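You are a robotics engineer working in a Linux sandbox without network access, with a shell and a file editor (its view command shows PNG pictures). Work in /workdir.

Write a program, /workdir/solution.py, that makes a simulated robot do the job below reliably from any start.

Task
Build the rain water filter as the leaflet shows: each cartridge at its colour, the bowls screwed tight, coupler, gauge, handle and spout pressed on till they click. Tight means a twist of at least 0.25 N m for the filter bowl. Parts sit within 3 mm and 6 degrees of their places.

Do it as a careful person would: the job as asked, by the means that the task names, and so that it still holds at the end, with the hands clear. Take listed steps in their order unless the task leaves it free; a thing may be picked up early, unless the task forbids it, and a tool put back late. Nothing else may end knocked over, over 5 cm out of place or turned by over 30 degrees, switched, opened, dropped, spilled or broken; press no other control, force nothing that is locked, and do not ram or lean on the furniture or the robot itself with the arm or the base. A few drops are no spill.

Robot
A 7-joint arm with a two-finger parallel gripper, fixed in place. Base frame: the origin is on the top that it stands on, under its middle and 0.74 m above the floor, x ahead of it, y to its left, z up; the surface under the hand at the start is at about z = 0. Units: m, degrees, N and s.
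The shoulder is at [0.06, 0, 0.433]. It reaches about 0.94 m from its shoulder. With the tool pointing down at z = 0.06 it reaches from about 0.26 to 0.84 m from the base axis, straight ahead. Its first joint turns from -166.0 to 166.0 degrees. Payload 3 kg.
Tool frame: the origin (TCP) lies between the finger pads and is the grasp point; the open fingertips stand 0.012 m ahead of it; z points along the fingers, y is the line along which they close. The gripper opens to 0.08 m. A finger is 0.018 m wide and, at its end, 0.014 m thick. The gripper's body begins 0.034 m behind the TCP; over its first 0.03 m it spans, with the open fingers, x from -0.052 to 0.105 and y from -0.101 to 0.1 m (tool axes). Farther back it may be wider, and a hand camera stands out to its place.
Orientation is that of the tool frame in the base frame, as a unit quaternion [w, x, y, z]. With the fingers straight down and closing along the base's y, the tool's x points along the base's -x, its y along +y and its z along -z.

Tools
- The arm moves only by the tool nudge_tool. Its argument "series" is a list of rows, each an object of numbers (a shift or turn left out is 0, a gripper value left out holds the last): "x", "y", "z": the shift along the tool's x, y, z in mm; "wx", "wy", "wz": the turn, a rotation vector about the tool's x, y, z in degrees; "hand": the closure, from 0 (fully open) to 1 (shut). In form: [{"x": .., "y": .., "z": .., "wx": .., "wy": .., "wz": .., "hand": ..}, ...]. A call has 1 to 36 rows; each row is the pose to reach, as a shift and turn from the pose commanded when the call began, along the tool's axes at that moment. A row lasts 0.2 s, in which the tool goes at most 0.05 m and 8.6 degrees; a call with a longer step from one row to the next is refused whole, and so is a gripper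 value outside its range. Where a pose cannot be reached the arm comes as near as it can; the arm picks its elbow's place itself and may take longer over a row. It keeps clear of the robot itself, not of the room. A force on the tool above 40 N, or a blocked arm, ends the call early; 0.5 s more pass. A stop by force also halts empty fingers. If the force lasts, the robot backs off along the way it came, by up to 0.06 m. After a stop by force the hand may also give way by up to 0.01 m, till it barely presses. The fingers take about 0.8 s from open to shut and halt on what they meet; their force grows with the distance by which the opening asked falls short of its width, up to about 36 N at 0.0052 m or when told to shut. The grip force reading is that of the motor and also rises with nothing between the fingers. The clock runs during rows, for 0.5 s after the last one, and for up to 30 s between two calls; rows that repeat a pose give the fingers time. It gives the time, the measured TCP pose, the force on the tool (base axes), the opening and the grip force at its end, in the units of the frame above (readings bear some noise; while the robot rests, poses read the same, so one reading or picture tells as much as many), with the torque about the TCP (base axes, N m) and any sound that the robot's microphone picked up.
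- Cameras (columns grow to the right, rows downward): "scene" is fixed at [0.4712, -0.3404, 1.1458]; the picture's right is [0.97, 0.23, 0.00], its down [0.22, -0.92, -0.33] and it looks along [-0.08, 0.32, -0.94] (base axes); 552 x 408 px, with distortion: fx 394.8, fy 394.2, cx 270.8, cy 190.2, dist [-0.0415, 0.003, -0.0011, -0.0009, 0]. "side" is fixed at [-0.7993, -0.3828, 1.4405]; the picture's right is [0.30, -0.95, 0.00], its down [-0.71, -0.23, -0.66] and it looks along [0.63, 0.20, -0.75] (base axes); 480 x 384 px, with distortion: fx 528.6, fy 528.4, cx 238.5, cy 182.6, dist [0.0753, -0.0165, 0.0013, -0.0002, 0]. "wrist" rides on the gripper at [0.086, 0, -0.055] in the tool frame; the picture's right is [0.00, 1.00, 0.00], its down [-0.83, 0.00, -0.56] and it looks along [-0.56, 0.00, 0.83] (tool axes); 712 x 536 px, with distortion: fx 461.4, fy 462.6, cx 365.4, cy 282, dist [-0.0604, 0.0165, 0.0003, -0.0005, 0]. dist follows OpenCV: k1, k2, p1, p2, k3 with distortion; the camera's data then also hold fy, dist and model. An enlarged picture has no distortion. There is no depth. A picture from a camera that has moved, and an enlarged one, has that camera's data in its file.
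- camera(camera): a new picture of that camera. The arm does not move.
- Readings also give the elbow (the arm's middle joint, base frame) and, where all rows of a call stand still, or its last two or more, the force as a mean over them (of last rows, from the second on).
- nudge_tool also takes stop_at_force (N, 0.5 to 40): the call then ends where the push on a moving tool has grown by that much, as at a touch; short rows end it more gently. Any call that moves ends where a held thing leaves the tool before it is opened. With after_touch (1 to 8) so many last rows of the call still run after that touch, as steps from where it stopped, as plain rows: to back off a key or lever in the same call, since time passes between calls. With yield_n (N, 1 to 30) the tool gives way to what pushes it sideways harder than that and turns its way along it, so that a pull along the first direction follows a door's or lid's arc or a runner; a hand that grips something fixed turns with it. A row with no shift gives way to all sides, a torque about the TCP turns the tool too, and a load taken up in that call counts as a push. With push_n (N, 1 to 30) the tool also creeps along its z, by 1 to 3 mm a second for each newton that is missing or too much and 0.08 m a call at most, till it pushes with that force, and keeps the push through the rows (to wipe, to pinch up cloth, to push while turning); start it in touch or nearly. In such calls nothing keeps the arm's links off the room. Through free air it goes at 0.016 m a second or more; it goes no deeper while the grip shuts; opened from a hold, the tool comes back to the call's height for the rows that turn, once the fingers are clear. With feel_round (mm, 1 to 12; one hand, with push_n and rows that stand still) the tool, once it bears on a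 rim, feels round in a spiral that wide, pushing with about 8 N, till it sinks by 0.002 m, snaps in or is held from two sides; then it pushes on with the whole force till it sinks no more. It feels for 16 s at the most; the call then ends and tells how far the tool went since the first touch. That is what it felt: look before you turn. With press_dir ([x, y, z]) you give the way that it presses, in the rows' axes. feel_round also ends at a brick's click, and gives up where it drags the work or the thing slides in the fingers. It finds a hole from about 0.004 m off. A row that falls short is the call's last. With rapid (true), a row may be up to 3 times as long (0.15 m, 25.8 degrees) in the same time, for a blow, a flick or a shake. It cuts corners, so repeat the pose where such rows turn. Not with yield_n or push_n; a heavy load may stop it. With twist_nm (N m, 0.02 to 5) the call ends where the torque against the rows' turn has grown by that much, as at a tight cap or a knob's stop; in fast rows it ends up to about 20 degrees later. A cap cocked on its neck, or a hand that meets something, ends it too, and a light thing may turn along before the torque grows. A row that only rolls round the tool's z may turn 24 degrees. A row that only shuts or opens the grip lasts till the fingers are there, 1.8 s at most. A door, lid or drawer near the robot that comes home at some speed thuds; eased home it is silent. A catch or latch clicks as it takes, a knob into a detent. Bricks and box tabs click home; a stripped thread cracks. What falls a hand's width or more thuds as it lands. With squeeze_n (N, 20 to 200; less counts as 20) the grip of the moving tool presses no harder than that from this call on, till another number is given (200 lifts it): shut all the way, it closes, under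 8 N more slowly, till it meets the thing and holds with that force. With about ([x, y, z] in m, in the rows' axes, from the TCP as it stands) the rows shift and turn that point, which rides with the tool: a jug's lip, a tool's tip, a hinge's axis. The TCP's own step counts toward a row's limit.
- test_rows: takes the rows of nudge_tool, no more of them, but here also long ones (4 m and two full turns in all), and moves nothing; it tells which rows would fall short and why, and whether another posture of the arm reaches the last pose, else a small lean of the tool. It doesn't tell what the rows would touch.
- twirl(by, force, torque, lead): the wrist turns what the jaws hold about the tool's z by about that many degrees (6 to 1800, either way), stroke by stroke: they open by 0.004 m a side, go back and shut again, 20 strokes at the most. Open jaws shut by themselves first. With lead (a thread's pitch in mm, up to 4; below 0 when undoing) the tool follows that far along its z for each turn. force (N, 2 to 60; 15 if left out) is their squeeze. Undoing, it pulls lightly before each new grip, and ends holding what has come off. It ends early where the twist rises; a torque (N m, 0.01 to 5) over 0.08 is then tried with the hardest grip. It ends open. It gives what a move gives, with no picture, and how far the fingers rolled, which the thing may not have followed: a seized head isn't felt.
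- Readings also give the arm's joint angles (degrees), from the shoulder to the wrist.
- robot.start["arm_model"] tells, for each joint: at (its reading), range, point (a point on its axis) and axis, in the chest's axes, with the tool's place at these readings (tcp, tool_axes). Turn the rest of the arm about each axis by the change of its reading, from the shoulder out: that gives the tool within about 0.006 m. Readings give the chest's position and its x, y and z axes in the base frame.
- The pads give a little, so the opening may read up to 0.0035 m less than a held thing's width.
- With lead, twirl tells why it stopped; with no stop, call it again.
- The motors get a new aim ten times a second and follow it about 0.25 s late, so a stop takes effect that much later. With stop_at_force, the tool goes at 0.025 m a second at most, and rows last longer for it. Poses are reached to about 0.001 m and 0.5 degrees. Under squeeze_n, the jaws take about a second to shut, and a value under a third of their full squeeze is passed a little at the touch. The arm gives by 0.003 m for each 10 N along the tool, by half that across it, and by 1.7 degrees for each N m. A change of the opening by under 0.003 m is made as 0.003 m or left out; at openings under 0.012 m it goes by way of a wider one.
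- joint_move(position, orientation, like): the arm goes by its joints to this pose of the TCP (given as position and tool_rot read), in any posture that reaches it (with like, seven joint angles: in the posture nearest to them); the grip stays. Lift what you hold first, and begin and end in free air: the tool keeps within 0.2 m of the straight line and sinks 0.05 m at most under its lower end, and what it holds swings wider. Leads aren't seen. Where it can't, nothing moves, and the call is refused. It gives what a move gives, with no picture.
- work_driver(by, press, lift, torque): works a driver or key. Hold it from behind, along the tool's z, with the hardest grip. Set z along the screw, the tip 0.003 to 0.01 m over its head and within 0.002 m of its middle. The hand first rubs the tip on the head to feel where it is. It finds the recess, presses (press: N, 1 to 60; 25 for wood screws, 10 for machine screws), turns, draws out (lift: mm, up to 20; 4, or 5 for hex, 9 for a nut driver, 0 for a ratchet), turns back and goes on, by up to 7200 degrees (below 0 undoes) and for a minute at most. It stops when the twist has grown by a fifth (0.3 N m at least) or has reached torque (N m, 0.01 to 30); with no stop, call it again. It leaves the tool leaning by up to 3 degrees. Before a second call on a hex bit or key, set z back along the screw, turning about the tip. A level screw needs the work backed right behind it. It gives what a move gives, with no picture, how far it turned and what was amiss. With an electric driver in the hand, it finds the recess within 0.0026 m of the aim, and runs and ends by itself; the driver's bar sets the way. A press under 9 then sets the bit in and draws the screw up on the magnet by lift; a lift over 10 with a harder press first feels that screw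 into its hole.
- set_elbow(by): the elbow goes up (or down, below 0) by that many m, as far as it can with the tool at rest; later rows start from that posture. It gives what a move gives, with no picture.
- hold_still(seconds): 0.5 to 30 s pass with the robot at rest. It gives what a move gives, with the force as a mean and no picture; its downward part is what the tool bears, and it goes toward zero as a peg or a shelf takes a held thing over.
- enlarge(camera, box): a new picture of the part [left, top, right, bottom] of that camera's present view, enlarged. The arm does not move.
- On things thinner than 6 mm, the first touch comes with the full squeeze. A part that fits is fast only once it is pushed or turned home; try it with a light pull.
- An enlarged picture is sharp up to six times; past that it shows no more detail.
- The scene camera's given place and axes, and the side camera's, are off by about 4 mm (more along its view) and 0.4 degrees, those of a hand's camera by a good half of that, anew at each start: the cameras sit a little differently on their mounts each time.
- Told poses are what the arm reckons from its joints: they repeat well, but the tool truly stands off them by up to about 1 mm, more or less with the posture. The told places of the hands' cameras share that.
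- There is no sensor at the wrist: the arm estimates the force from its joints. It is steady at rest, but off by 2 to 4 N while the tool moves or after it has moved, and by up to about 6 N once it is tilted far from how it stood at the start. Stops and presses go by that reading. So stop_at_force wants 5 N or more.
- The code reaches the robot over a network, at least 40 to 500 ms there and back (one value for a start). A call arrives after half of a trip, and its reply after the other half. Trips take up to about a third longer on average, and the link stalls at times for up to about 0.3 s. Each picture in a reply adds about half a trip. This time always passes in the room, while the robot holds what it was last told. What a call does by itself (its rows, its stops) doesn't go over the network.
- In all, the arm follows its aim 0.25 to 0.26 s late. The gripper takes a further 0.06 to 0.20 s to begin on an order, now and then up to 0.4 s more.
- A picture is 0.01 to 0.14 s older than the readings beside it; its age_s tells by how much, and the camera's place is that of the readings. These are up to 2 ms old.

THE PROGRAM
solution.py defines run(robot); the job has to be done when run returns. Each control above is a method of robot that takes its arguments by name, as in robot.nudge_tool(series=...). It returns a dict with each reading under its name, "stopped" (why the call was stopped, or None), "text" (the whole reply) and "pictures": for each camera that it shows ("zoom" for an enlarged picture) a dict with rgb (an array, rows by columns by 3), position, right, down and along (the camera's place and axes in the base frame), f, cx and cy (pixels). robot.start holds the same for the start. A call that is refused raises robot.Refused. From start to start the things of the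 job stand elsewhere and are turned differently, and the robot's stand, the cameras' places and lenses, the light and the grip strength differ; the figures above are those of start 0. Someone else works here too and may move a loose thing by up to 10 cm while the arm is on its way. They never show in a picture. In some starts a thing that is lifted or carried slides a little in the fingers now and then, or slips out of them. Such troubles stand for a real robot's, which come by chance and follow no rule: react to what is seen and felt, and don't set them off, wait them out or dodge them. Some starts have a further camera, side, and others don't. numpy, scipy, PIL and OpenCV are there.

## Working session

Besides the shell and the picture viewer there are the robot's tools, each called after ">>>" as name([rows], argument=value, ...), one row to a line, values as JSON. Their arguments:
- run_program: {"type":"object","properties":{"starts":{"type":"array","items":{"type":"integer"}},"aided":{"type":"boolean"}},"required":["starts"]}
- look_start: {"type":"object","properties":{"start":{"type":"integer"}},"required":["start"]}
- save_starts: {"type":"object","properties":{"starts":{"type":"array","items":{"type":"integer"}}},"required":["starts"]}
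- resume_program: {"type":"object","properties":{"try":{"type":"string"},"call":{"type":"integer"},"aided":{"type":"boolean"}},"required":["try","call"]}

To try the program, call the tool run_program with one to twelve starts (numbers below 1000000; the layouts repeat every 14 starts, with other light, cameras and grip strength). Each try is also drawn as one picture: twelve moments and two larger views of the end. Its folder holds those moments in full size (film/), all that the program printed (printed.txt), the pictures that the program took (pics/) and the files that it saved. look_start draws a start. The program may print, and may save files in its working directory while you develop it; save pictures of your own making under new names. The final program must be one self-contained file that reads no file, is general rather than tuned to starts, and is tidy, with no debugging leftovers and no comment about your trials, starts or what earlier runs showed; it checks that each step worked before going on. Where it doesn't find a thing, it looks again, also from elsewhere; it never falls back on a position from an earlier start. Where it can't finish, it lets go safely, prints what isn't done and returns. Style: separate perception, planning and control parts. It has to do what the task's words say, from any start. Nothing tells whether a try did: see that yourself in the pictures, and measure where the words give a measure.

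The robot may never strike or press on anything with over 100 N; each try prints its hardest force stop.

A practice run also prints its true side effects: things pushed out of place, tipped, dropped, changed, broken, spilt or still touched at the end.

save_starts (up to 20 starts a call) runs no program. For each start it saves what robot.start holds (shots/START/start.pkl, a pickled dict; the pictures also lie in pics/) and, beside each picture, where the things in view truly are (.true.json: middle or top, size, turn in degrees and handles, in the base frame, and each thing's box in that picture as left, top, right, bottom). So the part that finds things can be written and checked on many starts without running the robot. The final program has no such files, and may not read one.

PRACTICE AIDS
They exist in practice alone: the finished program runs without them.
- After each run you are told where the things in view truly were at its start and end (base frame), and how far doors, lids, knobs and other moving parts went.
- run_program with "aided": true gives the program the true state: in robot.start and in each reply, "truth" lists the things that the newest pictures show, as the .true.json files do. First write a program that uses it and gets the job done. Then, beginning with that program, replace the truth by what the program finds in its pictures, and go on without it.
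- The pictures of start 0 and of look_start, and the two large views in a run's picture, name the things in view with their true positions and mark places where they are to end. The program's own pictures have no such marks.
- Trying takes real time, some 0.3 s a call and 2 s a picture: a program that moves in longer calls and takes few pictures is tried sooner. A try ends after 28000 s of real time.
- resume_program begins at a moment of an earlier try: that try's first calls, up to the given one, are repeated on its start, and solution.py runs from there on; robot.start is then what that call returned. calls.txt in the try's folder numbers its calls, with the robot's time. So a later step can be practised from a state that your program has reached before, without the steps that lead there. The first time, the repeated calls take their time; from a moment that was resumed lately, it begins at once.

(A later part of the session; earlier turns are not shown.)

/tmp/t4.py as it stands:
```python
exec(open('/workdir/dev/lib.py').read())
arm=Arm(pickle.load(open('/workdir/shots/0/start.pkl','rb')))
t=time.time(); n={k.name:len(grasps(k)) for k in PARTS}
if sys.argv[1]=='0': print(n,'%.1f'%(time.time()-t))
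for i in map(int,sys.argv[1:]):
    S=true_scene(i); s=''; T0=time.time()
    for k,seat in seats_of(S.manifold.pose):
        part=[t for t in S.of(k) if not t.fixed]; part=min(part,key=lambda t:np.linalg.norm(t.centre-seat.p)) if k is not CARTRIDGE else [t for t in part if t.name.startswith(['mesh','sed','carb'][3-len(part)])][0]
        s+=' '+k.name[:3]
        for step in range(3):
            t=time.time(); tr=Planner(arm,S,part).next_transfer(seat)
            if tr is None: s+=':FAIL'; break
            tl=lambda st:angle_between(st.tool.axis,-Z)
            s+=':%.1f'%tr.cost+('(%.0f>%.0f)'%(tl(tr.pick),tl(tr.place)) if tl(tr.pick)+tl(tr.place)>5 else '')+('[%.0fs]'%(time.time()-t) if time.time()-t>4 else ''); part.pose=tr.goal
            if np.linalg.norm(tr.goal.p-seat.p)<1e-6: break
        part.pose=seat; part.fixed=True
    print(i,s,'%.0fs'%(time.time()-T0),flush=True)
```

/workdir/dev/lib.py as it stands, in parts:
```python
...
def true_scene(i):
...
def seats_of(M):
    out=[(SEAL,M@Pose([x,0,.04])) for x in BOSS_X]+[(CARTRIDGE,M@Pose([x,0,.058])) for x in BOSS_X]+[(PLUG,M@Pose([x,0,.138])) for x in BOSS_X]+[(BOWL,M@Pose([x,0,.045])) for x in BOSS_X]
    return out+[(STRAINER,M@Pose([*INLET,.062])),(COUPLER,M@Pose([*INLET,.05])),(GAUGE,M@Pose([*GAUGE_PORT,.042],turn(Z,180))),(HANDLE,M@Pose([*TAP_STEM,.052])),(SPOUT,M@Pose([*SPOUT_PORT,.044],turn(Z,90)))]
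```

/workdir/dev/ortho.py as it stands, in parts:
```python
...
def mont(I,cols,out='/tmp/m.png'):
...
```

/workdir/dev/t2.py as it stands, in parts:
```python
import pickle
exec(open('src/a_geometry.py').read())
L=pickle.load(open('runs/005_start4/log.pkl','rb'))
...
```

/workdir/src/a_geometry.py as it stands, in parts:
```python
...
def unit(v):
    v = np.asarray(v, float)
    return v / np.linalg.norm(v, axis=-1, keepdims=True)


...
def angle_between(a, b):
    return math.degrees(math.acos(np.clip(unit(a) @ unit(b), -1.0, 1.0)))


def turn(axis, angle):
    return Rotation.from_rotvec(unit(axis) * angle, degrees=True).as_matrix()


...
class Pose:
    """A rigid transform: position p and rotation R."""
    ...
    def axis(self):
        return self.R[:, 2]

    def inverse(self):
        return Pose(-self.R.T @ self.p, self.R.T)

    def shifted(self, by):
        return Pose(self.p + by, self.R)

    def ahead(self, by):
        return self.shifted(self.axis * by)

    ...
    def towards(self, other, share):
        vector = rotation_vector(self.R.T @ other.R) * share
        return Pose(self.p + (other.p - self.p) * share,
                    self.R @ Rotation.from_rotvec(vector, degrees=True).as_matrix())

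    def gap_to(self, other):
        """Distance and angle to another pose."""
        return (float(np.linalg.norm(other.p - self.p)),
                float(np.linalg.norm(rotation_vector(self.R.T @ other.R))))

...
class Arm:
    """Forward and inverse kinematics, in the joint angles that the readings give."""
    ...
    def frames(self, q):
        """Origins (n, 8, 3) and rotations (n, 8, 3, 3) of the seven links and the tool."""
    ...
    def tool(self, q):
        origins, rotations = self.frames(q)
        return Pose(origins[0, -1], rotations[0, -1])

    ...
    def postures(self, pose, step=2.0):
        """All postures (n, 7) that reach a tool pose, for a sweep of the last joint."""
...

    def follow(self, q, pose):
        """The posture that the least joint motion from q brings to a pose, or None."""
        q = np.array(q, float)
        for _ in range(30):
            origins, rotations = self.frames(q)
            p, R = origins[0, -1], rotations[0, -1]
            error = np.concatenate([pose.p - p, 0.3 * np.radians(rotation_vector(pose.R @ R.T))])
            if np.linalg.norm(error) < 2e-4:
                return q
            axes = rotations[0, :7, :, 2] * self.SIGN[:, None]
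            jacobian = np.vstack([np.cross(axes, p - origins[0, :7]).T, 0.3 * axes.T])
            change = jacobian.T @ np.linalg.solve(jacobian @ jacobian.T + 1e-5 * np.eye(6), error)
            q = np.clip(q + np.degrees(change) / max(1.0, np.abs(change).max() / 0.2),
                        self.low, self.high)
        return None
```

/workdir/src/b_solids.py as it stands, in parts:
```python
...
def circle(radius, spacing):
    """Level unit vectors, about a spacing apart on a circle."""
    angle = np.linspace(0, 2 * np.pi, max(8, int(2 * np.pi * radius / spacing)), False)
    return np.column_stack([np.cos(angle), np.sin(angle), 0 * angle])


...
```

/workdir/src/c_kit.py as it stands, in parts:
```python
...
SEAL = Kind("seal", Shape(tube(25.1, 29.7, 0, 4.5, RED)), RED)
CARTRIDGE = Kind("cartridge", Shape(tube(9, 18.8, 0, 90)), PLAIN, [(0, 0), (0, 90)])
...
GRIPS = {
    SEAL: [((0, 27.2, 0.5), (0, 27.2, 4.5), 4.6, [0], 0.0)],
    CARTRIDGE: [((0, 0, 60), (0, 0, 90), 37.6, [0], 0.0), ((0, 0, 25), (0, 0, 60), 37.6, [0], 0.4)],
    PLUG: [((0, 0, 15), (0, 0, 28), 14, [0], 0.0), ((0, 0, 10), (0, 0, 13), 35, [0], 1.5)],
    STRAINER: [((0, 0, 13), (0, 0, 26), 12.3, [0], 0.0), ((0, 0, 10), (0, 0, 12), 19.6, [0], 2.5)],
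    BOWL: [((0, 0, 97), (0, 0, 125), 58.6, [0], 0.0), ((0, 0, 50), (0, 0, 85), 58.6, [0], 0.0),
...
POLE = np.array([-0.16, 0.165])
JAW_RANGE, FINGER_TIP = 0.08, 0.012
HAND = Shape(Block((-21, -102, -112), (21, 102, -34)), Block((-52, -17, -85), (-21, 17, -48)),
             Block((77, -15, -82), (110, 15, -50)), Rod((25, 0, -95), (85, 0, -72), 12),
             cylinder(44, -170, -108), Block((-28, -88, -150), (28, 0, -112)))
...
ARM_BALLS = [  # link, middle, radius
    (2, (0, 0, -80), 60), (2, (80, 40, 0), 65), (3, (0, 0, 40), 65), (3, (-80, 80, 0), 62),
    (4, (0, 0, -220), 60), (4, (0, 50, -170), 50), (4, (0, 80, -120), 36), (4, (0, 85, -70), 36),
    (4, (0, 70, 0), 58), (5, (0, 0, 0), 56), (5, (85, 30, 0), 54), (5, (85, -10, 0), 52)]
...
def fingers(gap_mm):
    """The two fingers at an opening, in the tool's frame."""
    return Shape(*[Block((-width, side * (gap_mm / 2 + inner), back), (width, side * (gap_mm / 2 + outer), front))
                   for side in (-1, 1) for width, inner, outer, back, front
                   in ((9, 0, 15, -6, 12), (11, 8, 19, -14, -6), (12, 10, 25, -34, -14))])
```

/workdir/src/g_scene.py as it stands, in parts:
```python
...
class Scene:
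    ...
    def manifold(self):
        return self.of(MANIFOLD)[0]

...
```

View /tmp/m.png

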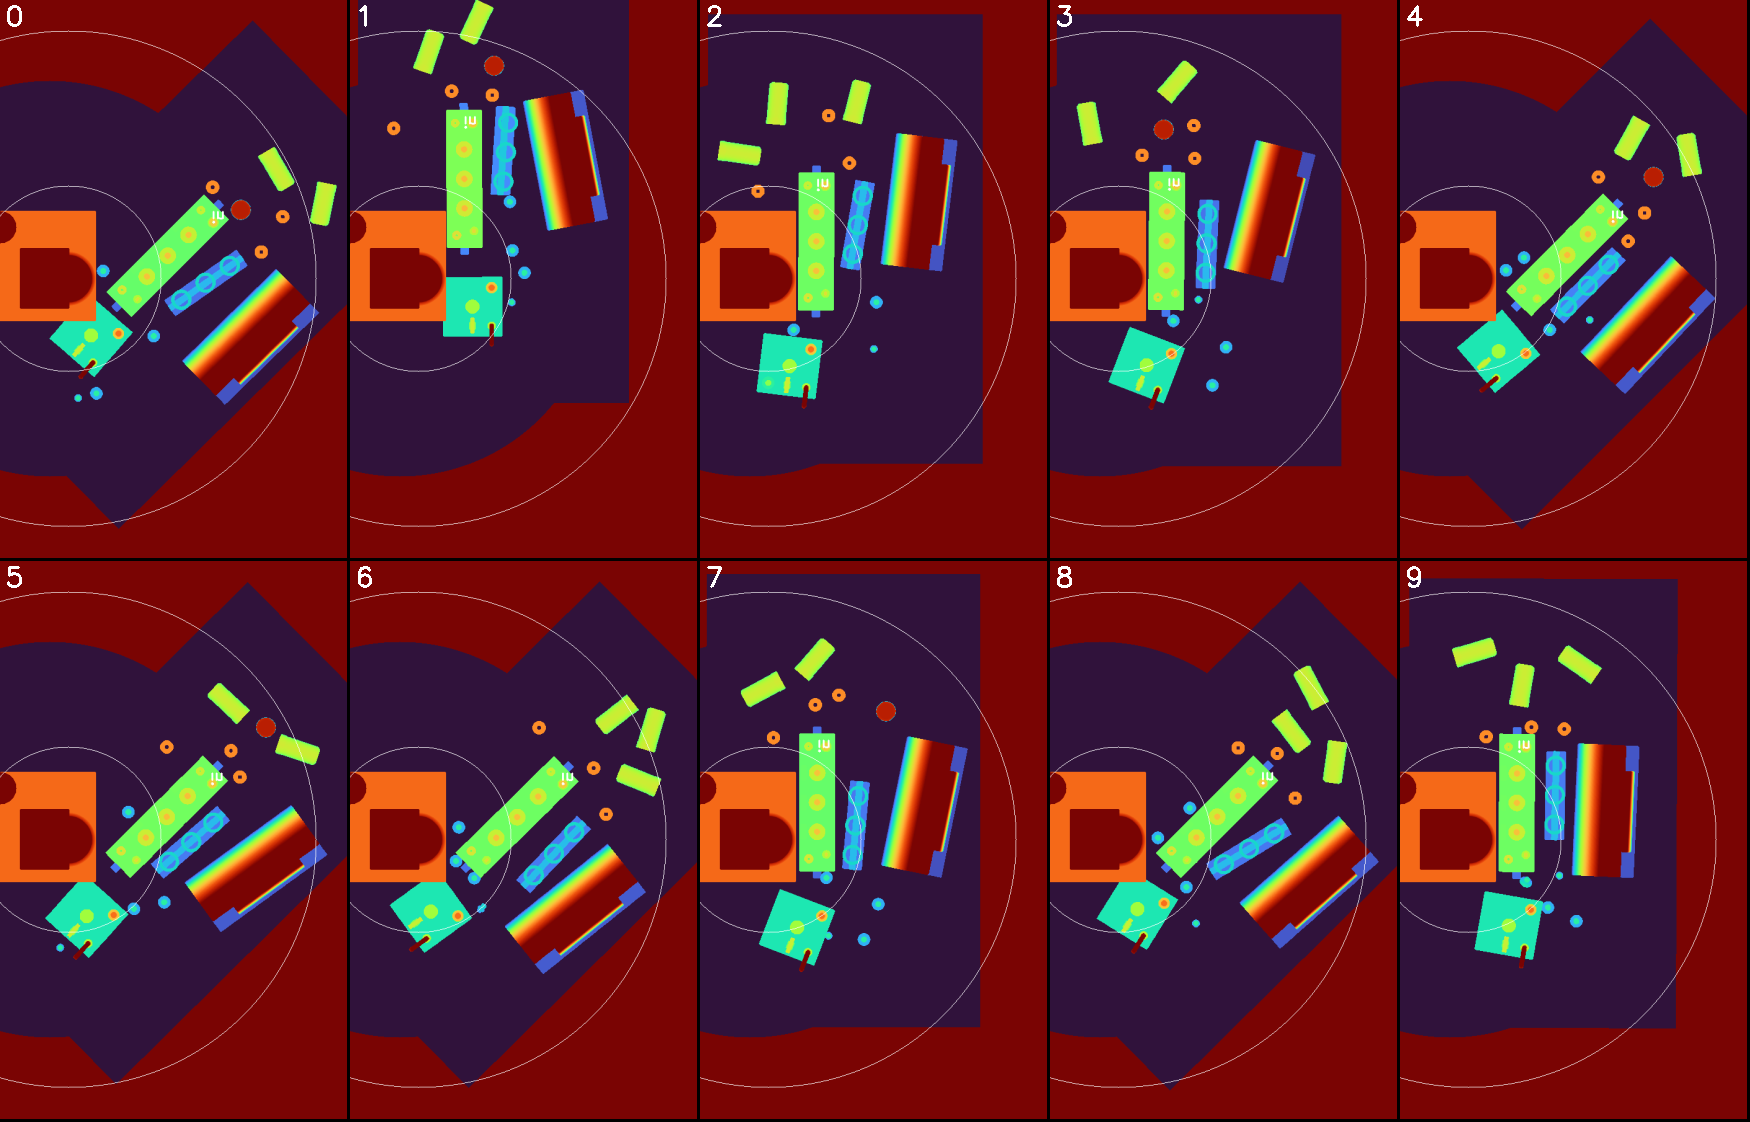

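```bash
cd /workdir && python - <<'E'
import re
s=open('src/a_geometry.py').read()
i=s.index('    def follow(self, q, pose):')
s=s[:i]+'''    def follow(self, q, pose):
        """The postures that the least joint motion brings from q (n, 7) to a pose near by, and which get there."""
        for _ in range(8):
            origins, rotations = self.frames(q)
            p, R = origins[:, -1], rotations[:, -1]
            twist = np.cross(R, pose.R[None], axis=1).sum(2) / 2
            error = np.hstack([pose.p - p, 0.3 * twist])
            there = np.linalg.norm(error, axis=1) < 5e-4
            if there.all():
                break
            axes = rotations[:, :7, :, 2] * self.SIGN[:, None]
            jacobian = np.dstack([np.cross(axes, p[:, None] - origins[:, :7]), 0.3 * axes])
            normal = jacobian.transpose(0, 2, 1) @ jacobian + 1e-5 * np.eye(6)
            change = (jacobian @ np.linalg.solve(normal, error[..., None]))[..., 0]
            q = q + np.degrees(change) / np.maximum(np.abs(change).max(1, keepdims=True) / 0.2, 1.0)
        return q, there


'''
s=s.replace('''    def gap_to(self, other):''','''    def line_to(self, other, length, angle):
        """Evenly spaced poses on the straight way to another, this one left out."""
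        distance, turned = self.gap_to(other)
        count = int(max(distance / length, turned / angle)) + 1
        return [self.towards(other, (step + 1) / count) for step in range(count)]

    def gap_to(self, other):''')
open('src/a_geometry.py','w').write(s)
E
cat > src/h_plan.py <<'E'
# ======================================================================================
# Planning: free space, grasps, postures and routes
# ======================================================================================

class Space:
    """The tops of all things as height maps, grown sideways by a few margins."""

    CELL, CORNER, CELLS = 0.002, np.array([-0.6, -1.2]), (1200, 1000)
    MARGINS = np.array([0.002, 0.004, 0.008, 0.014, 0.024, 0.036])

    def __init__(self, scene, but=None):
        heights = np.zeros(self.CELLS, np.float32)
        if scene.table is not None:  # far beyond the table's edge, anything may stand
            heights[:] = 2.0
            cv2.fillConvexPoly(heights, np.int32(self.cells(scene.table)[::-1]).T, 0.0)
            cv2.circle(heights, self.cells(np.zeros(3))[::-1], int(0.64 / self.CELL), 0.0, -1)
        cv2.circle(heights, self.cells(POLE)[::-1], int(0.05 / self.CELL), 2.0, -1)
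        for thing in scene.things:
            if thing is not but:
                points = thing.pose(thing.kind.shape.points(0.0014))
                np.maximum.at(heights, self.cells(points), points[:, 2].astype(np.float32))
        self.maps = []
        for growth in np.diff(self.MARGINS, prepend=0):
            size = 2 * round(growth / self.CELL) + 1
            heights = cv2.dilate(heights, cv2.getStructuringElement(cv2.MORPH_ELLIPSE, (size, size)))
            self.maps.append(heights)

    def cells(self, points):
        return tuple(np.clip((points[..., axis] - float(self.CORNER[axis])) / self.CELL + 0.5, 0,
                             self.CELLS[1 - axis] - 1).astype(np.int32) for axis in (1, 0))

    def sunk(self, points, level):
        """How deep the deepest of some points (..., n, 3) lies in the things, grown by a margin."""
        return (self.maps[level][self.cells(points)] - points[..., 2]).max(-1)

    def room(self, points, above=1.0):
        """The greatest margin that sets of points (m, n, 3) keep sideways, and a share of it above things."""
        rows, columns = self.cells(points)
        cells, heights = rows * self.CELLS[1] + columns, points[..., 2]
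        room, free = np.zeros(len(points)), np.arange(len(points))
        for tops, margin in zip(self.maps, self.MARGINS):
            free = free[(heights[free] - tops.take(cells[free])).min(1) > above * margin]
            room[free] = margin
        return room


def placed(points, R, p):
    """Points (n, 3) at each of many poses: (m, n, 3)."""
    return np.float32(points) @ np.float32(R).transpose(0, 2, 1) + np.float32(p)[:, None]


def stacked(poses):
    return np.array([pose.R for pose in poses]), np.array([pose.p for pose in poses])


def narrowness(room, least, weight):
    """A cost that grows as the room shrinks, and is infinite below the least."""
    return np.where(room < least, np.inf, weight / np.maximum(room, least) - weight / Space.MARGINS[-1])


class Grasp:
    """A way to hold a part: the tool's pose in the part's frame, and the width between the fingers."""

    def __init__(self, pose, width, cost=0.0):
        self.pose, self.width, self.cost = pose, width, cost
        self.opening = min(round(0.008 + 1.1 * width, 3), JAW_RANGE)
        self.pitch = angle_between(pose.axis, -Z)


def pinches(kind, start, end, width, R):
    """(cost, pose) for the tool axes R, with a grip's line between the pads and the hand clear of the part."""
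    line = np.linspace(start, end, 15) / 1000
    length, found = np.linalg.norm(line[-1] - line[0]), []
    for back in (0.0, 0.003, 0.006, 0.010):
        x, _, z = np.moveaxis((line - line[:, None]) @ R + back * Z, -1, 0)
        pinched = length * ((np.abs(x) < 0.008) & (z > -0.005) & (z < FINGER_TIP)).mean(1)
        costs = 1 - pinched / min(length, 0.016) + 20 * np.linalg.norm(line - line.mean(0), axis=1) + 25 * back
        for index in np.argsort(costs + 9 * (pinched < min(0.006, 0.6 * length)))[:8]:
            pose = Pose(line[index], R).ahead(-back)
            if pinched[index] >= min(0.006, 0.6 * length) and all(
                    kind.shape.distance(pose(shape.points(spacing))).min() > clearance for shape, spacing, clearance
                    in ((fingers(round(width + 1.5)), 0.003, 0.0003), (HAND, 0.008, 0.003))):
                found.append((costs[index], pose))
                break
    return found


@functools.cache
def grasps(kind):
    """The grasps of a part: its grips at every pitch at which the hand stays clear of it."""
    if kind is SEAL:  # by its wall, so that it stays round
        return [Grasp(Pose((0, side * 0.027, 0.0123), turn(Y, 180)), 0.0046) for side in (-1, 1)]
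    found = []
    for (start, end, width, closings, grip_cost), pitch in itertools.product(GRIPS[kind], range(-165, 181, 15)):
        for closing in closings[:1 if kind.round else None]:
            for cost, pose in pinches(kind, start, end, width, turn(Z, closing) @ turn(Y, 180 + pitch)):
                found += [Grasp(Pose(R=turn(Z, other - closing)) @ pose, width / 1000, grip_cost + cost)
                          for other in (closings if kind.round else [closing])]
    return found


class Station:
    """A tool pose among the things, with ways down to it from a posture in free air.

    The empty hand comes by way of the pose aside, a hand that holds the part by way of the pose above.
    """

    def __init__(self, tool, back, rise):
        self.tool, self.back, self.rise = tool, back, rise
        self.aside, self.above = tool.ahead(-back), tool.shifted(Z * rise)
        self.top = self.aside.shifted(Z * rise)
        self.posture, self.cost = None, np.inf

    def at(self, tool):
        return Station(tool, self.back, self.rise)


class Transfer:
    """One pick and one place of a part with the same grasp."""

    def __init__(self, grasp, pick, place, goal):
        self.grasp, self.pick, self.place, self.goal = grasp, pick, place, goal
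        self.cost = grasp.cost + pick.cost + place.cost


class Options:
    """The tool poses of some grasps (rows) at some poses of a part (columns), with their costs as far as known."""

    def __init__(self, planner, some_grasps, poses, wanted=True):
        self.planner, self.grasps, self.poses = planner, some_grasps, poses
        (grasp_R, grasp_p), (part_R, part_p) = stacked([grasp.pose for grasp in some_grasps]), stacked(poses)
        self.R, self.p = part_R @ grasp_R[:, None], np.einsum("pij,gj->gpi", part_R, grasp_p) + part_p
        openings = np.array([grasp.opening for grasp in some_grasps])
        self.hand_costs = np.full(self.p.shape[:2], np.inf)
        for opening in np.unique(openings):
            some = (openings == opening) & wanted
            self.hand_costs[some] = planner.hand_costs(self.R[some].reshape(-1, 3, 3), self.p[some].reshape(-1, 3),
                                                       opening).reshape(-1, len(poses))
        self.costs, self.stations = self.hand_costs.copy(), {}

    def best(self, row):
        """The cheapest station of a grasp and the part's pose there, if that is settled; else it is worked out."""
        cell = row, self.costs[row].argmin()
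        if cell in self.stations:
            return self.stations[cell], self.poses[cell[1]]
        station = self.planner.station(Pose(self.p[cell], self.R[cell]), self.grasps[row].opening, self.poses[cell[1]])
        self.stations[cell] = station
        alike = ((self.R * self.R[cell]).sum((2, 3)) > 2.9) & (np.linalg.norm(self.p - self.p[cell], axis=-1) < 0.03)
        self.costs[alike] = np.maximum(self.costs, self.hand_costs + 0.9 * min(station.cost, 4.0))[alike]
        station.cost += self.hand_costs[cell]
        for known, other in self.stations.items():
            self.costs[known] = other.cost
        return None


class Planner:
    """Chooses grasps, postures and routes in the scene as it is now. The part in question is no obstacle."""

    FREE_AIR = 0.15  # no loose thing is this high

    def __init__(self, arm, scene, part=None, shunned=()):
        self.arm, self.scene, self.part, self.space = arm, scene, part, Space(scene, part)
        self.shunned = shunned  # postures that have failed
        self.random = scene.random
        ball = unit(np.array([v for v in itertools.product((-1, -0.4, 0, 0.4, 1), repeat=3) if max(map(abs, v)) == 1]))
        self.ball = ball[ball[:, 2] < 0.1][::2]

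    def arm_room(self, q, tool_points):
        """The room that the links keep from the things, and points on the tool from the arm, in postures (n, 7)."""
        origins, rotations = self.arm.frames(q)
        balls = np.concatenate([(origins[:, link] + rotations[:, link] @ np.array(middle) / 1000)[:, None]
                                + self.ball * radius / 1000 for link, middle, radius in ARM_BALLS], axis=1)
        room, points = self.space.room(balls), placed(tool_points, rotations[:, -1], origins[:, -1])
        for start, end in ((origins[:, 0], origins[:, 2]), (origins[:, 3], (origins[:, 3] + origins[:, 4]) / 2)):
            arms, span = points - start[:, None], (end - start)[:, None]
            share = np.clip((arms * span).sum(-1, keepdims=True) / (span * span).sum(-1, keepdims=True), 0, 1)
            room = np.minimum(room, np.linalg.norm(arms - share * span, axis=-1).min(1) - 0.07)
        return room

    def posture_costs(self, q):
        """Low for an upright elbow, a plain wrist, and joints well inside their ranges."""
        margin = self.arm.margin(q)
        straight_wrist = np.maximum(1 - np.abs(q[:, 5]) / 20, 0) * np.abs(np.sin(np.radians(q[:, 4])))
        costs = ((np.abs(q[:, 2]) + np.abs(q[:, 4])) / 150 + np.maximum(12 - margin, 0) ** 2 / 60 + straight_wrist
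                 + np.maximum(50 - q[:, 3], 0) ** 2 / 200 + np.maximum(-45 - q[:, 1], 0) / 20)
        for failed in self.shunned:
            costs += 2 * np.maximum(1 - np.abs(q - failed).max(1) / 40, 0)
        return np.where(margin > 2.5, costs, np.inf)

    def hand_costs(self, R, p, gap):
        """What tilt and narrowness cost at tool poses; infinite where the hand does not fit."""
        costs = 1.2 * (1 + R[:, 2, 2]) + 0.006 * np.degrees(np.arccos(np.clip(-R[:, 2, 2], -1, 1))) + 3 * np.abs(R[:, 2, 1])
        wrist = np.linalg.norm(p - R[:, :, 2] * self.arm.FLANGE.p[2] - self.arm.shoulder, axis=1)
        costs[(R[:, 2, 2] > 0.1) | (np.abs(R[:, 2, 1]) > 0.55) | (wrist > 0.8)] = np.inf
        jaws = fingers(round(1000 * gap))
        for shape, spacing, above, least, weight in (
                (HAND, 0.04, 0.7, 0.004, 0), (jaws, 0.004, 0.0, 0.002, 0.005), (HAND, 0.008, 0.7, 0.004, 0.005)):
            some = np.flatnonzero(costs < np.inf)
            for chunk in np.array_split(some, 1 + len(some) // 200):
                room = self.space.room(placed(shape.points(spacing), R[chunk], p[chunk]), above)
                costs[chunk] += narrowness(room, least, weight)
        return costs

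    def best_posture(self, way, extra=lambda q: 0.0):
        """The posture at the first of some tool poses from which the arm follows them best, and its cost."""
        first = self.arm.postures(way[0], 4.0)
        costs = self.posture_costs(first)
        first = q = first[costs < np.inf]
        costs, traced = costs[costs < np.inf], [q]
        for pose in [pose for start, end in zip(way, way[1:]) for pose in start.line_to(end, 0.04, 12)]:
            q, there = self.arm.follow(q, pose)
            costs = np.where(there & (np.abs(q - traced[-1]).max(1) < 30), np.maximum(costs, self.posture_costs(q)), np.inf)
            traced.append(q)
        costs = costs + extra(first)
        some = np.argsort(costs)[:min(24, np.isfinite(costs).sum())]
        if len(some) == 0:
            return None, np.inf
        room = self.arm_room(np.array(traced)[:, some].reshape(-1, 7), HAND.points(0.04))
        costs = costs[some] + narrowness(room.reshape(-1, len(some)).min(0), 0.004, 0.008)
        return first[some[costs.argmin()]], costs.min()

    def station(self, tool, gap, pose):
        """The station for a tool pose at the part; its cost is infinite if there is no way to it."""
        shape = self.part.kind.shape
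        hand = np.concatenate([fingers(round(1000 * gap)).points(0.003), HAND.points(0.008)])
        for back in (0.0, 0.04) if len(self.arm.postures(tool, 4.0)) else ():
            aside = tool.ahead(-back)(hand)
            sweep = np.concatenate([aside + Z * lift for lift in (0.004, 0.01, 0.02, 0.035, 0.05)])
            if shape.distance(pose.inverse()(sweep)).min() < 0.0003 or self.space.sunk(aside, 0) > 0:
                continue
            least = max(0.05, self.space.sunk(pose(shape.points(0.008)), 1) + 0.02, 0.025 + pose(shape.corners)[:, 2].max() - aside[:, 2].min())
            for rise, cost in ((max(least, self.FREE_AIR - aside[:, 2].min(), 0.08), 0.0), (least, 0.4)):
                station = Station(tool, back, min(rise, 0.17))
                way = [station.top, station.aside, tool] + [station.above, station.top] * (back > 0)
                station.posture, station.cost = self.best_posture(way, lambda q: cost)
                if station.cost < np.inf:
                    return station
        return Station(tool, 0.0, 0.0)

    def transfer(self, start, goals, pitch=180.0, limit=14.0):
        """The cheapest transfer of the part from a pose to one of some poses, or None."""
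        kind = self.part.kind
        some = [grasp for grasp in grasps(kind) if grasp.pitch <= pitch + 1]
        picks = Options(self, some, [start @ twin for twin in kind.twins])
        places = Options(self, some, goals, picks.costs.min(1) < np.inf)
        own = np.array([grasp.cost for grasp in some])
        for _ in range(150):
            totals = own + picks.costs.min(1) + places.costs.min(1)
            row = totals.argmin()
            if totals[row] > limit:
                break
            pick = picks.best(row)
            place = pick and places.best(row)
            if place:
                return Transfer(some[row], pick[0], *place)
        return None

    def free_spots(self, count=3):
        """Places on the table, within easy reach, with the most room about them."""
        taken = np.uint8(self.space.maps[0] < 0.001)
        outside = np.zeros_like(taken)
        cv2.fillConvexPoly(outside, np.int32(self.space.cells(self.scene.table)[::-1]).T, 1)
        room = cv2.distanceTransform(taken & outside, cv2.DIST_L2, 5)[::5, ::5] * Space.CELL
        spots = np.dstack([*np.indices(room.shape)[::-1] * 5 * Space.CELL + Space.CORNER[:, None, None], 0 * room])
        merit = np.minimum(room, 0.13) - 0.5 * np.abs(np.linalg.norm((spots - self.arm.shoulder)[..., :2], axis=-1) - 0.5)
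        merit -= 0.05 * np.linalg.norm(spots - self.part.centre, axis=-1) + (room < self.part.kind.shape.size + 0.01)
        chosen = []
        while len(chosen) < count and merit.max() > -0.5:
            chosen.append(spots.reshape(-1, 3)[merit.argmax()])
            merit[np.linalg.norm(spots - chosen[-1], axis=-1) < 0.12] = -1.0
        return chosen

    def to_table(self, rest, spot, limit=14.0):
        """The cheapest transfer to a rest at a spot on the table, or None."""
        kind = self.part.kind
        goals = [Pose(spot, turn(Z, yaw)) @ rest.shifted(-rest.R @ kind.shape.centre * (1, 1, 0)) for yaw in range(0, 360, 20)]
        if kind.round and rest.axis[2] < 0.99:
            goals = [goal @ twin for goal in goals[::2] for twin in kind.twins[::6]]
        return self.transfer(self.part.pose, goals, limit=limit)

    def next_transfer(self, seat):
        """The transfer to make now: to the seat if that is easy, else to a rest on the table that leads there."""
        kind = self.part.kind
        seats = [seat @ twin for twin in kind.twins]
        best = self.transfer(self.part.pose, seats, 90)
        limit = best.cost if best else 24.0
        rests = [rest for rest in kind.rests if rest.axis[2] > self.part.pose.axis[2] - 0.1]
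        for rest in sorted(rests, key=lambda rest: -rest.axis[2]):
            for spot in self.free_spots() if limit > 4.0 else ():
                first = self.to_table(rest, spot, limit - 2.5)
                then = first and self.transfer(first.goal, seats, 90)
                if first and (then or rest.axis[2] > self.part.pose.axis[2] + 0.1):
                    cost = first.cost + 1.5 + (then.cost if then else 8.0)
                    if cost < limit:
                        best, limit = first, cost
                if first:
                    break
        return best
E
sed -i '/^    SEAL: \[((0, 27.2/d; /^SEAT_PITCH/d' src/c_kit.py
python /tmp/t4.py 0 2
```

```text
{'bowl': 126, 'seal': 2, 'coupler': 152, 'plug': 126, 'cartridge': 104, 'gauge': 2304, 'handle': 421, 'spout': 501, 'strainer': 120} 9.2
0  sea:FAIL sea:FAIL sea:FAIL car:0.0 car:0.4(15>15) car:1.4(30>30) plu:FAIL plu:0.6(15>15) plu:1.6(30>30) bow:0.3 bow:3.0(0>90) bow:4.3(33>60) str:0.9(15>15) cou:1.5(30>30) gau:3.4(15>15):0.5 han:FAIL spo:3.8(45>45) 7s
2  sea:FAIL sea:FAIL sea:FAIL car:0.7(30>30) car:1.6(45>45) car:2.2(45>45) plu:1.4(30>30) plu:FAIL plu:3.2(60>60) bow:2.4(15>75) bow:2.8(15>75) bow:2.1(15>75) str:0.6 cou:1.3(30>30) gau:3.7(15>15) han:3.9(45>45) spo:3.7(60>60) 9s
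```

```bash
cd /workdir && wc -l src/*.py && cat > /tmp/d2.py <<'E'
exec(open('/workdir/dev/lib.py').read())
arm=Arm(pickle.load(open('/workdir/shots/0/start.pkl','rb')))
S=true_scene(4); part=S.of(SEAL)[0]; P=Planner(arm,S,part); print(part.pose.p)
o=Options(P,grasps(SEAL),[part.pose@t for t in SEAL.twins]); print(o.costs)
seat=seats_of(S.manifold.pose)[0][1]
o=Options(P,grasps(SEAL),[seat@t for t in SEAL.twins]); print(o.costs)
E
python /tmp/d2.py
```

```text
  216 src/a_geometry.py
  224 src/b_solids.py
  152 src/c_kit.py
  114 src/d_view.py
  136 src/e_fit.py
  179 src/f_find.py
  130 src/g_scene.py
  298 src/h_plan.py
 1449 total
[0.512 0.045 0.016]
[[   inf 1.5972    inf 1.3294    inf    inf 1.3294    inf 1.3294 0.2877 0.2183 0.2183 0.2183 0.2183 0.2183 0.4861 0.2877    inf    inf    inf    inf    inf    inf    inf]
 [   inf    inf    inf    inf 0.5556    inf    inf    inf    inf    inf 1.5972    inf    inf 1.5972    inf 1.3294 0.4365    inf 1.3294    inf 1.3294 0.2877 0.2183 0.2183]]
[[inf inf inf inf inf inf inf inf inf inf inf inf inf inf inf inf inf inf inf inf inf inf inf inf]
 [inf inf inf inf inf inf inf inf inf inf inf inf inf inf inf inf inf inf inf inf inf inf inf inf]]
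```

```bash
cd /workdir && cat > /tmp/t4.py <<'E'
exec(open('/workdir/dev/lib.py').read())
arm=Arm(pickle.load(open('/workdir/shots/0/start.pkl','rb')))
for i in map(int,sys.argv[1:]):
    S=true_scene(i); s=''; T0=time.time()
    for k,seat in seats_of(S.manifold.pose):
        part=[t for t in S.of(k) if not t.fixed]; part=min(part,key=lambda t:np.linalg.norm(t.centre-seat.p)) if k is not CARTRIDGE else [t for t in part if t.name.startswith(['mesh','sed','carb'][3-len(part)])][0]
        s+=' '+k.name[:3]; goal=seat.shifted(Z*.04) if k is SEAL else seat
        for step in range(3):
            t=time.time(); tr=Planner(arm,S,part).next_transfer(goal)
            if tr is None: s+=':FAIL(%d,%d)'%tuple(part.pose.p[:2]*1000); break
            tl=lambda st:angle_between(st.tool.axis,-Z)
            s+=':%.1f'%tr.cost+('(%.0f>%.0f)'%(tl(tr.pick),tl(tr.place)) if tl(tr.pick)+tl(tr.place)>5 else '')+('[%.0fs]'%(time.time()-t) if time.time()-t>4 else ''); part.pose=tr.goal
            if np.linalg.norm(tr.goal.p-goal.p)<1e-6: break
        part.pose=seat; part.fixed=True
    print(i,s,'%.0fs'%(time.time()-T0),flush=True)
E
export OMP_NUM_THREADS=1 OPENBLAS_NUM_THREADS=1; (python /tmp/t4.py 0 1 2 3 4 5 6 > /tmp/o1 & python /tmp/t4.py 7 8 9 10 11 12 > /tmp/o2; wait); cat /tmp/o1 /tmp/o2
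```

```text
0  sea:0.1 sea:0.2 sea:1.4 car:0.0 car:0.4(15>15) car:1.4(30>30) plu:FAIL(172,25) plu:0.6(15>15) plu:1.6(30>30) bow:0.3 bow:3.0(0>90) bow:4.3(33>60) str:0.9(15>15) cou:1.5(30>30) gau:3.4(15>15):0.5 han:FAIL(93,-230) spo:3.8(45>45)[9s] 18s
1  sea:FAIL(342,408) sea:2.9 sea:FAIL(349,503) car:0.0 car:0.3 car:0.9(30>30) plu:0.4 plu:0.6(15>15) plu:1.4(30>30) bow:0.3 bow:0.0:3.0(45>45) bow:2.3(30>60) str:1.2(15>15) cou:1.3(30>30) gau:3.3(15>15):0.6 han:3.3:2.8(15>15) spo:3.9(45>45) 9s
2  sea:1.7 sea:2.7 sea:2.3 car:0.7(30>30) car:1.6(45>45) car:2.2(45>45) plu:1.4(30>30) plu:FAIL(141,-165) plu:3.2(60>60) bow:2.4(15>75) bow:2.8(15>75) bow:2.1(15>75) str:0.6 cou:1.3(30>30) gau:3.7(15>15) han:3.9(45>45) spo:3.7(60>60) 10s
3  sea:1.4 sea:2.2 sea:3.3 car:1.1(30>30) car:2.0(45>45) car:2.7(45>45) plu:3.1(30>30) plu:2.4 plu:3.3(60>60) bow:1.1(30>30) bow:3.2(15>75) bow:2.2(15>75) str:1.8(30>30) cou:1.2(15>15) gau:3.9(15>15) han:4.4(45>45) spo:3.7(60>60) 13s
4  sea:0.2 sea:0.2 sea:1.6 car:0.1 car:0.5(15>15) car:1.1(30>30) plu:6.1(15>15) plu:FAIL(181,27) plu:1.8(30>30) bow:0.3 bow:3.1(45>45) bow:4.6(15>90) str:0.9 cou:1.3(15>15) gau:4.2 han:6.3(30>30) spo:3.2(45>45) 9s
5  sea:0.1 sea:0.2 sea:1.7 car:0.1 car:0.4(15>15) car:1.2(30>30) plu:2.3 plu:0.8(15>15) plu:2.3(30>30) bow:2.3(15>75) bow:0.7(15>15) bow:3.7(15>90) str:1.6(15>15) cou:1.5(30>30) gau:1.7:0.5 han:5.5(45>45) spo:3.4(45>45) 10s
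6  sea:0.1 sea:0.1 sea:1.4 car:0.1 car:0.5(15>15) car:0.9(30>30) plu:FAIL(190,40) plu:4.7 plu:FAIL(181,-69) bow:2.2(30>60) bow:2.9(30>60) bow:1.0(15>15):2.4(15>75) str:2.5(35>30) cou:1.2(30>30) gau:1.8:1.0 han:6.4(30>30) spo:3.7(45>45) 8s
7  sea:1.5 sea:2.7 sea:3.4 car:0.8(30>30) car:1.7(45>45) car:2.1(45>45) plu:3.9(30>30) plu:2.4 plu:3.0(60>60) bow:1.1(30>30) bow:3.3(0>90) bow:2.0(30>60) str:4.9(60>60) cou:1.2(15>15) gau:3.7(15>15) han:4.4(45>45) spo:3.6(60>60)[9s] 23s
8  sea:0.2 sea:0.1 sea:1.4 car:0.0 car:0.5(15>15) car:1.0(30>30) plu:2.3 plu:FAIL(187,6) plu:1.9(30>30) bow:2.4(15>75) bow:2.7(45>45) bow:3.4(15>90) str:0.5 cou:1.5(30>30) gau:1.8:0.6 han:6.1(45>45) spo:4.2(45>45) 8s
9  sea:1.8 sea:2.1 sea:3.6 car:1.0(30>30) car:2.0(45>45) car:2.1(45>45) plu:4.0(14>30) plu:3.3(30>30) plu:3.2(60>60) bow:2.1(15>75) bow:2.8(45>45) bow:2.2(30>60) str:1.8 cou:1.1(15>15) gau:3.5(15>15) han:4.9(45>45) spo:4.0(75>75) 10s
10  sea:0.3 sea:0.1 sea:0.1 car:0.0 car:0.1 car:0.5(15>15) plu:0.6 plu:3.0(11>30) plu:0.2 bow:2.7(30>60) bow:1.2:2.8(45>45) bow:2.1(45>45) str:2.0(15>15) cou:1.3(30>30) gau:2.6(45>45):0.5 han:FAIL(1,-221) spo:3.0(30>30) 7s
11  sea:0.3 sea:0.2 sea:0.2 car:0.0 car:0.1 car:0.5(15>15) plu:1.7 plu:4.3(30>30) plu:1.0(26>15) bow:2.5(15>75) bow:3.4(33>15):2.2(45>45) bow:7.2(33>75) str:1.4(15>15) cou:1.4(30>30) gau:3.5 han:2.8(15>15):2.7(15>15) spo:3.2(30>30) 8s
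12  sea:0.1 sea:0.2 sea:1.5 car:0.1 car:0.5(15>15) car:0.9(30>30) plu:2.0 plu:1.8(30>30) plu:FAIL(168,-72) bow:2.3(15>75) bow:2.7(45>45) bow:4.7(33>75) str:0.7 cou:1.5(30>30) gau:3.2(15>15):1.0 han:3.7(15>15):2.9(15>15) spo:3.7(45>45) 8s
```

```bash
cd /workdir && cat > /tmp/d1.py <<'E'
exec(open('/workdir/dev/lib.py').read())
I=[]
for i,c in ((0,(.2,-.08)),(2,(.17,-.15)),(4,(.2,0)),(6,(.2,-.04)),(8,(.2,0)),(12,(.2,-.06)),(10,(.05,-.2)),(1,(.35,.42))):
    S=true_scene(i); h=np.zeros((400,400),np.float32)
    for t in S.things:
        p=t.pose(t.kind.shape.points(.0007)); u=np.round((p[:,:2]-c)*1000+200).astype(int); ok=((u>=0)&(u<400)).all(1); np.maximum.at(h,(u[ok,1],u[ok,0]),p[ok,2])
    im=cv2.applyColorMap((np.clip(h/0.15,0,1)**.6*255).astype(np.uint8),cv2.COLORMAP_TURBO)[::-1].copy(); cv2.putText(im,str(i),(5,25),0,.9,(255,255,255),2); I.append(im)
mont(I,4)
E
python /tmp/d1.py
```

```text
(no output)
```

View /tmp/m.png

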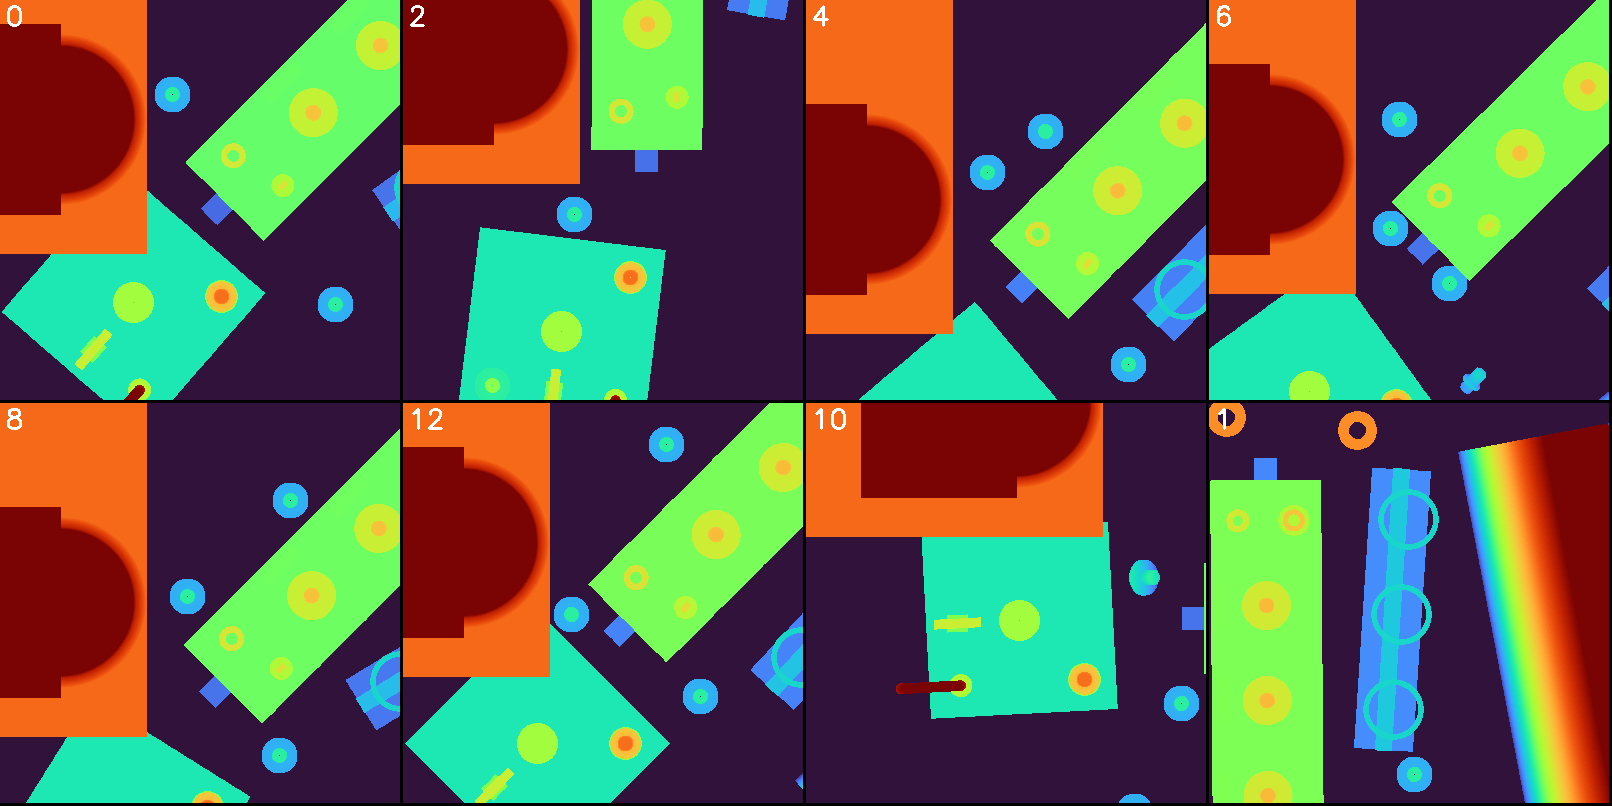

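```bash
cd /workdir
cat > /tmp/d2.py <<'E'
exec(open('/workdir/dev/lib.py').read())
arm=Arm(pickle.load(open('/workdir/shots/0/start.pkl','rb')))
S=true_scene(1)
for part in S.of(SEAL):
    P=Planner(arm,S,part); print(part.pose.p)
    tw=[part.pose@t for t in SEAL.twins]; g=grasps(SEAL)[0]
    R,p=stacked([t@g.pose for t in tw])
    print(' hand',(P.space.room(placed(HAND.points(.008),R,p),.7)*1000).round()); print(' fing',(P.space.room(placed(fingers(13).points(.004),R,p),0)*1000).round(), (P.space.sunk(placed(fingers(13).points(.004),R,p),0)*1000).round(1))
for i in (0,10,4,5,6,8,2,7):
    S=true_scene(i); seats=seats_of(S.manifold.pose)
    for k,seat in seats[:-2]:
        t=[t for t in S.of(k) if not t.fixed][0]; t.pose=seat; t.fixed=True
    s=''
    for k,seat in seats[:-3:-1]:
        part=S.of(k)[0]; tr=Planner(arm,S,part).next_transfer(seat); s+=' '+k.name+(' %.1f (%.0f>%.0f) w%.0f'%(tr.cost,angle_between(tr.pick.tool.axis,-Z),angle_between(tr.place.tool.axis,-Z),tr.grasp.width*1000)+' seat'*bool(np.linalg.norm(tr.goal.p-seat.p)<1e-6) if tr else ' FAIL'); part.pose=seat; part.fixed=True
    print(i,s)
E
OMP_NUM_THREADS=1 python /tmp/d2.py
```

```text
[0.349 0.503 0.016]
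 hand [0. 0. 0. 8. 8. 4. 4. 4. 4. 4. 0. 0. 0. 0. 0. 0. 0. 0. 0. 0. 0. 0. 4. 4.]
 fing [0. 0. 0. 0. 0. 0. 0. 0. 0. 0. 0. 4. 4. 2. 0. 0. 0. 0. 0. 0. 0. 0. 0. 0.] [ 1.3  1.3  1.3  1.3  1.3  1.3  1.3  1.3  1.3  1.3  1.3 -7.7 -7.7 -7.7  1.3  1.3  1.3  1.3  1.3  1.3  1.3  1.3  1.3  1.3]
[0.342 0.408 0.016]
 hand [ 0.  4.  4.  4. 14.  8. 14. 24. 24. 24.  8.  0.  0.  0.  0.  0.  8.  8.  8.  8. 14.  0.  0.  4.]
 fing [0. 0. 0. 0. 0. 0. 0. 0. 0. 0. 0. 2. 4. 2. 0. 0. 0. 0. 0. 0. 0. 0. 0. 0.] [ 1.3  1.3  1.3  1.3  1.3  1.3  1.3  1.3  1.3  1.3  1.3 -7.7 -7.7 -7.7  1.3  1.3  1.3  1.3  1.3  1.3  1.3  1.3  1.3  1.3]
[0.334 0.313 0.016]
 hand [ 0.  4.  4.  4.  8.  4. 14. 24. 24. 24. 24. 14.  8.  8.  8. 14. 24. 24. 24. 24. 24.  8.  8.  2.]
 fing [0. 0. 0. 0. 0. 0. 0. 0. 0. 0. 0. 0. 2. 0. 0. 0. 0. 0. 0. 0. 0. 0. 0. 0.] [ 1.3  1.3  1.3  1.3  1.3  1.3  1.3  1.3  1.3  1.3  1.3  1.3 -7.7  1.3  1.3  1.3  1.3  1.3  1.3  1.3  1.3  1.3  1.3  1.3]
0  spout 3.8 (45>45) w10 seat handle 3.6 (45>45) w46 seat
10  spout 3.0 (30>30) w10 seat handle 3.2 (45>45) w46 seat
4  spout 3.2 (45>45) w10 seat handle 3.5 (45>45) w46 seat
5  spout 3.4 (45>45) w10 seat handle 3.6 (45>45) w46 seat
6  spout 3.7 (45>45) w10 seat handle 3.6 (45>45) w46 seat
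8  spout 4.2 (45>45) w10 seat handle 3.7 (45>45) w46 seat
2  spout 3.7 (60>60) w10 seat handle 3.4 (45>45) w46 seat
7  spout 3.6 (60>60) w10 seat handle 3.6 (45>45) w46 seat
```

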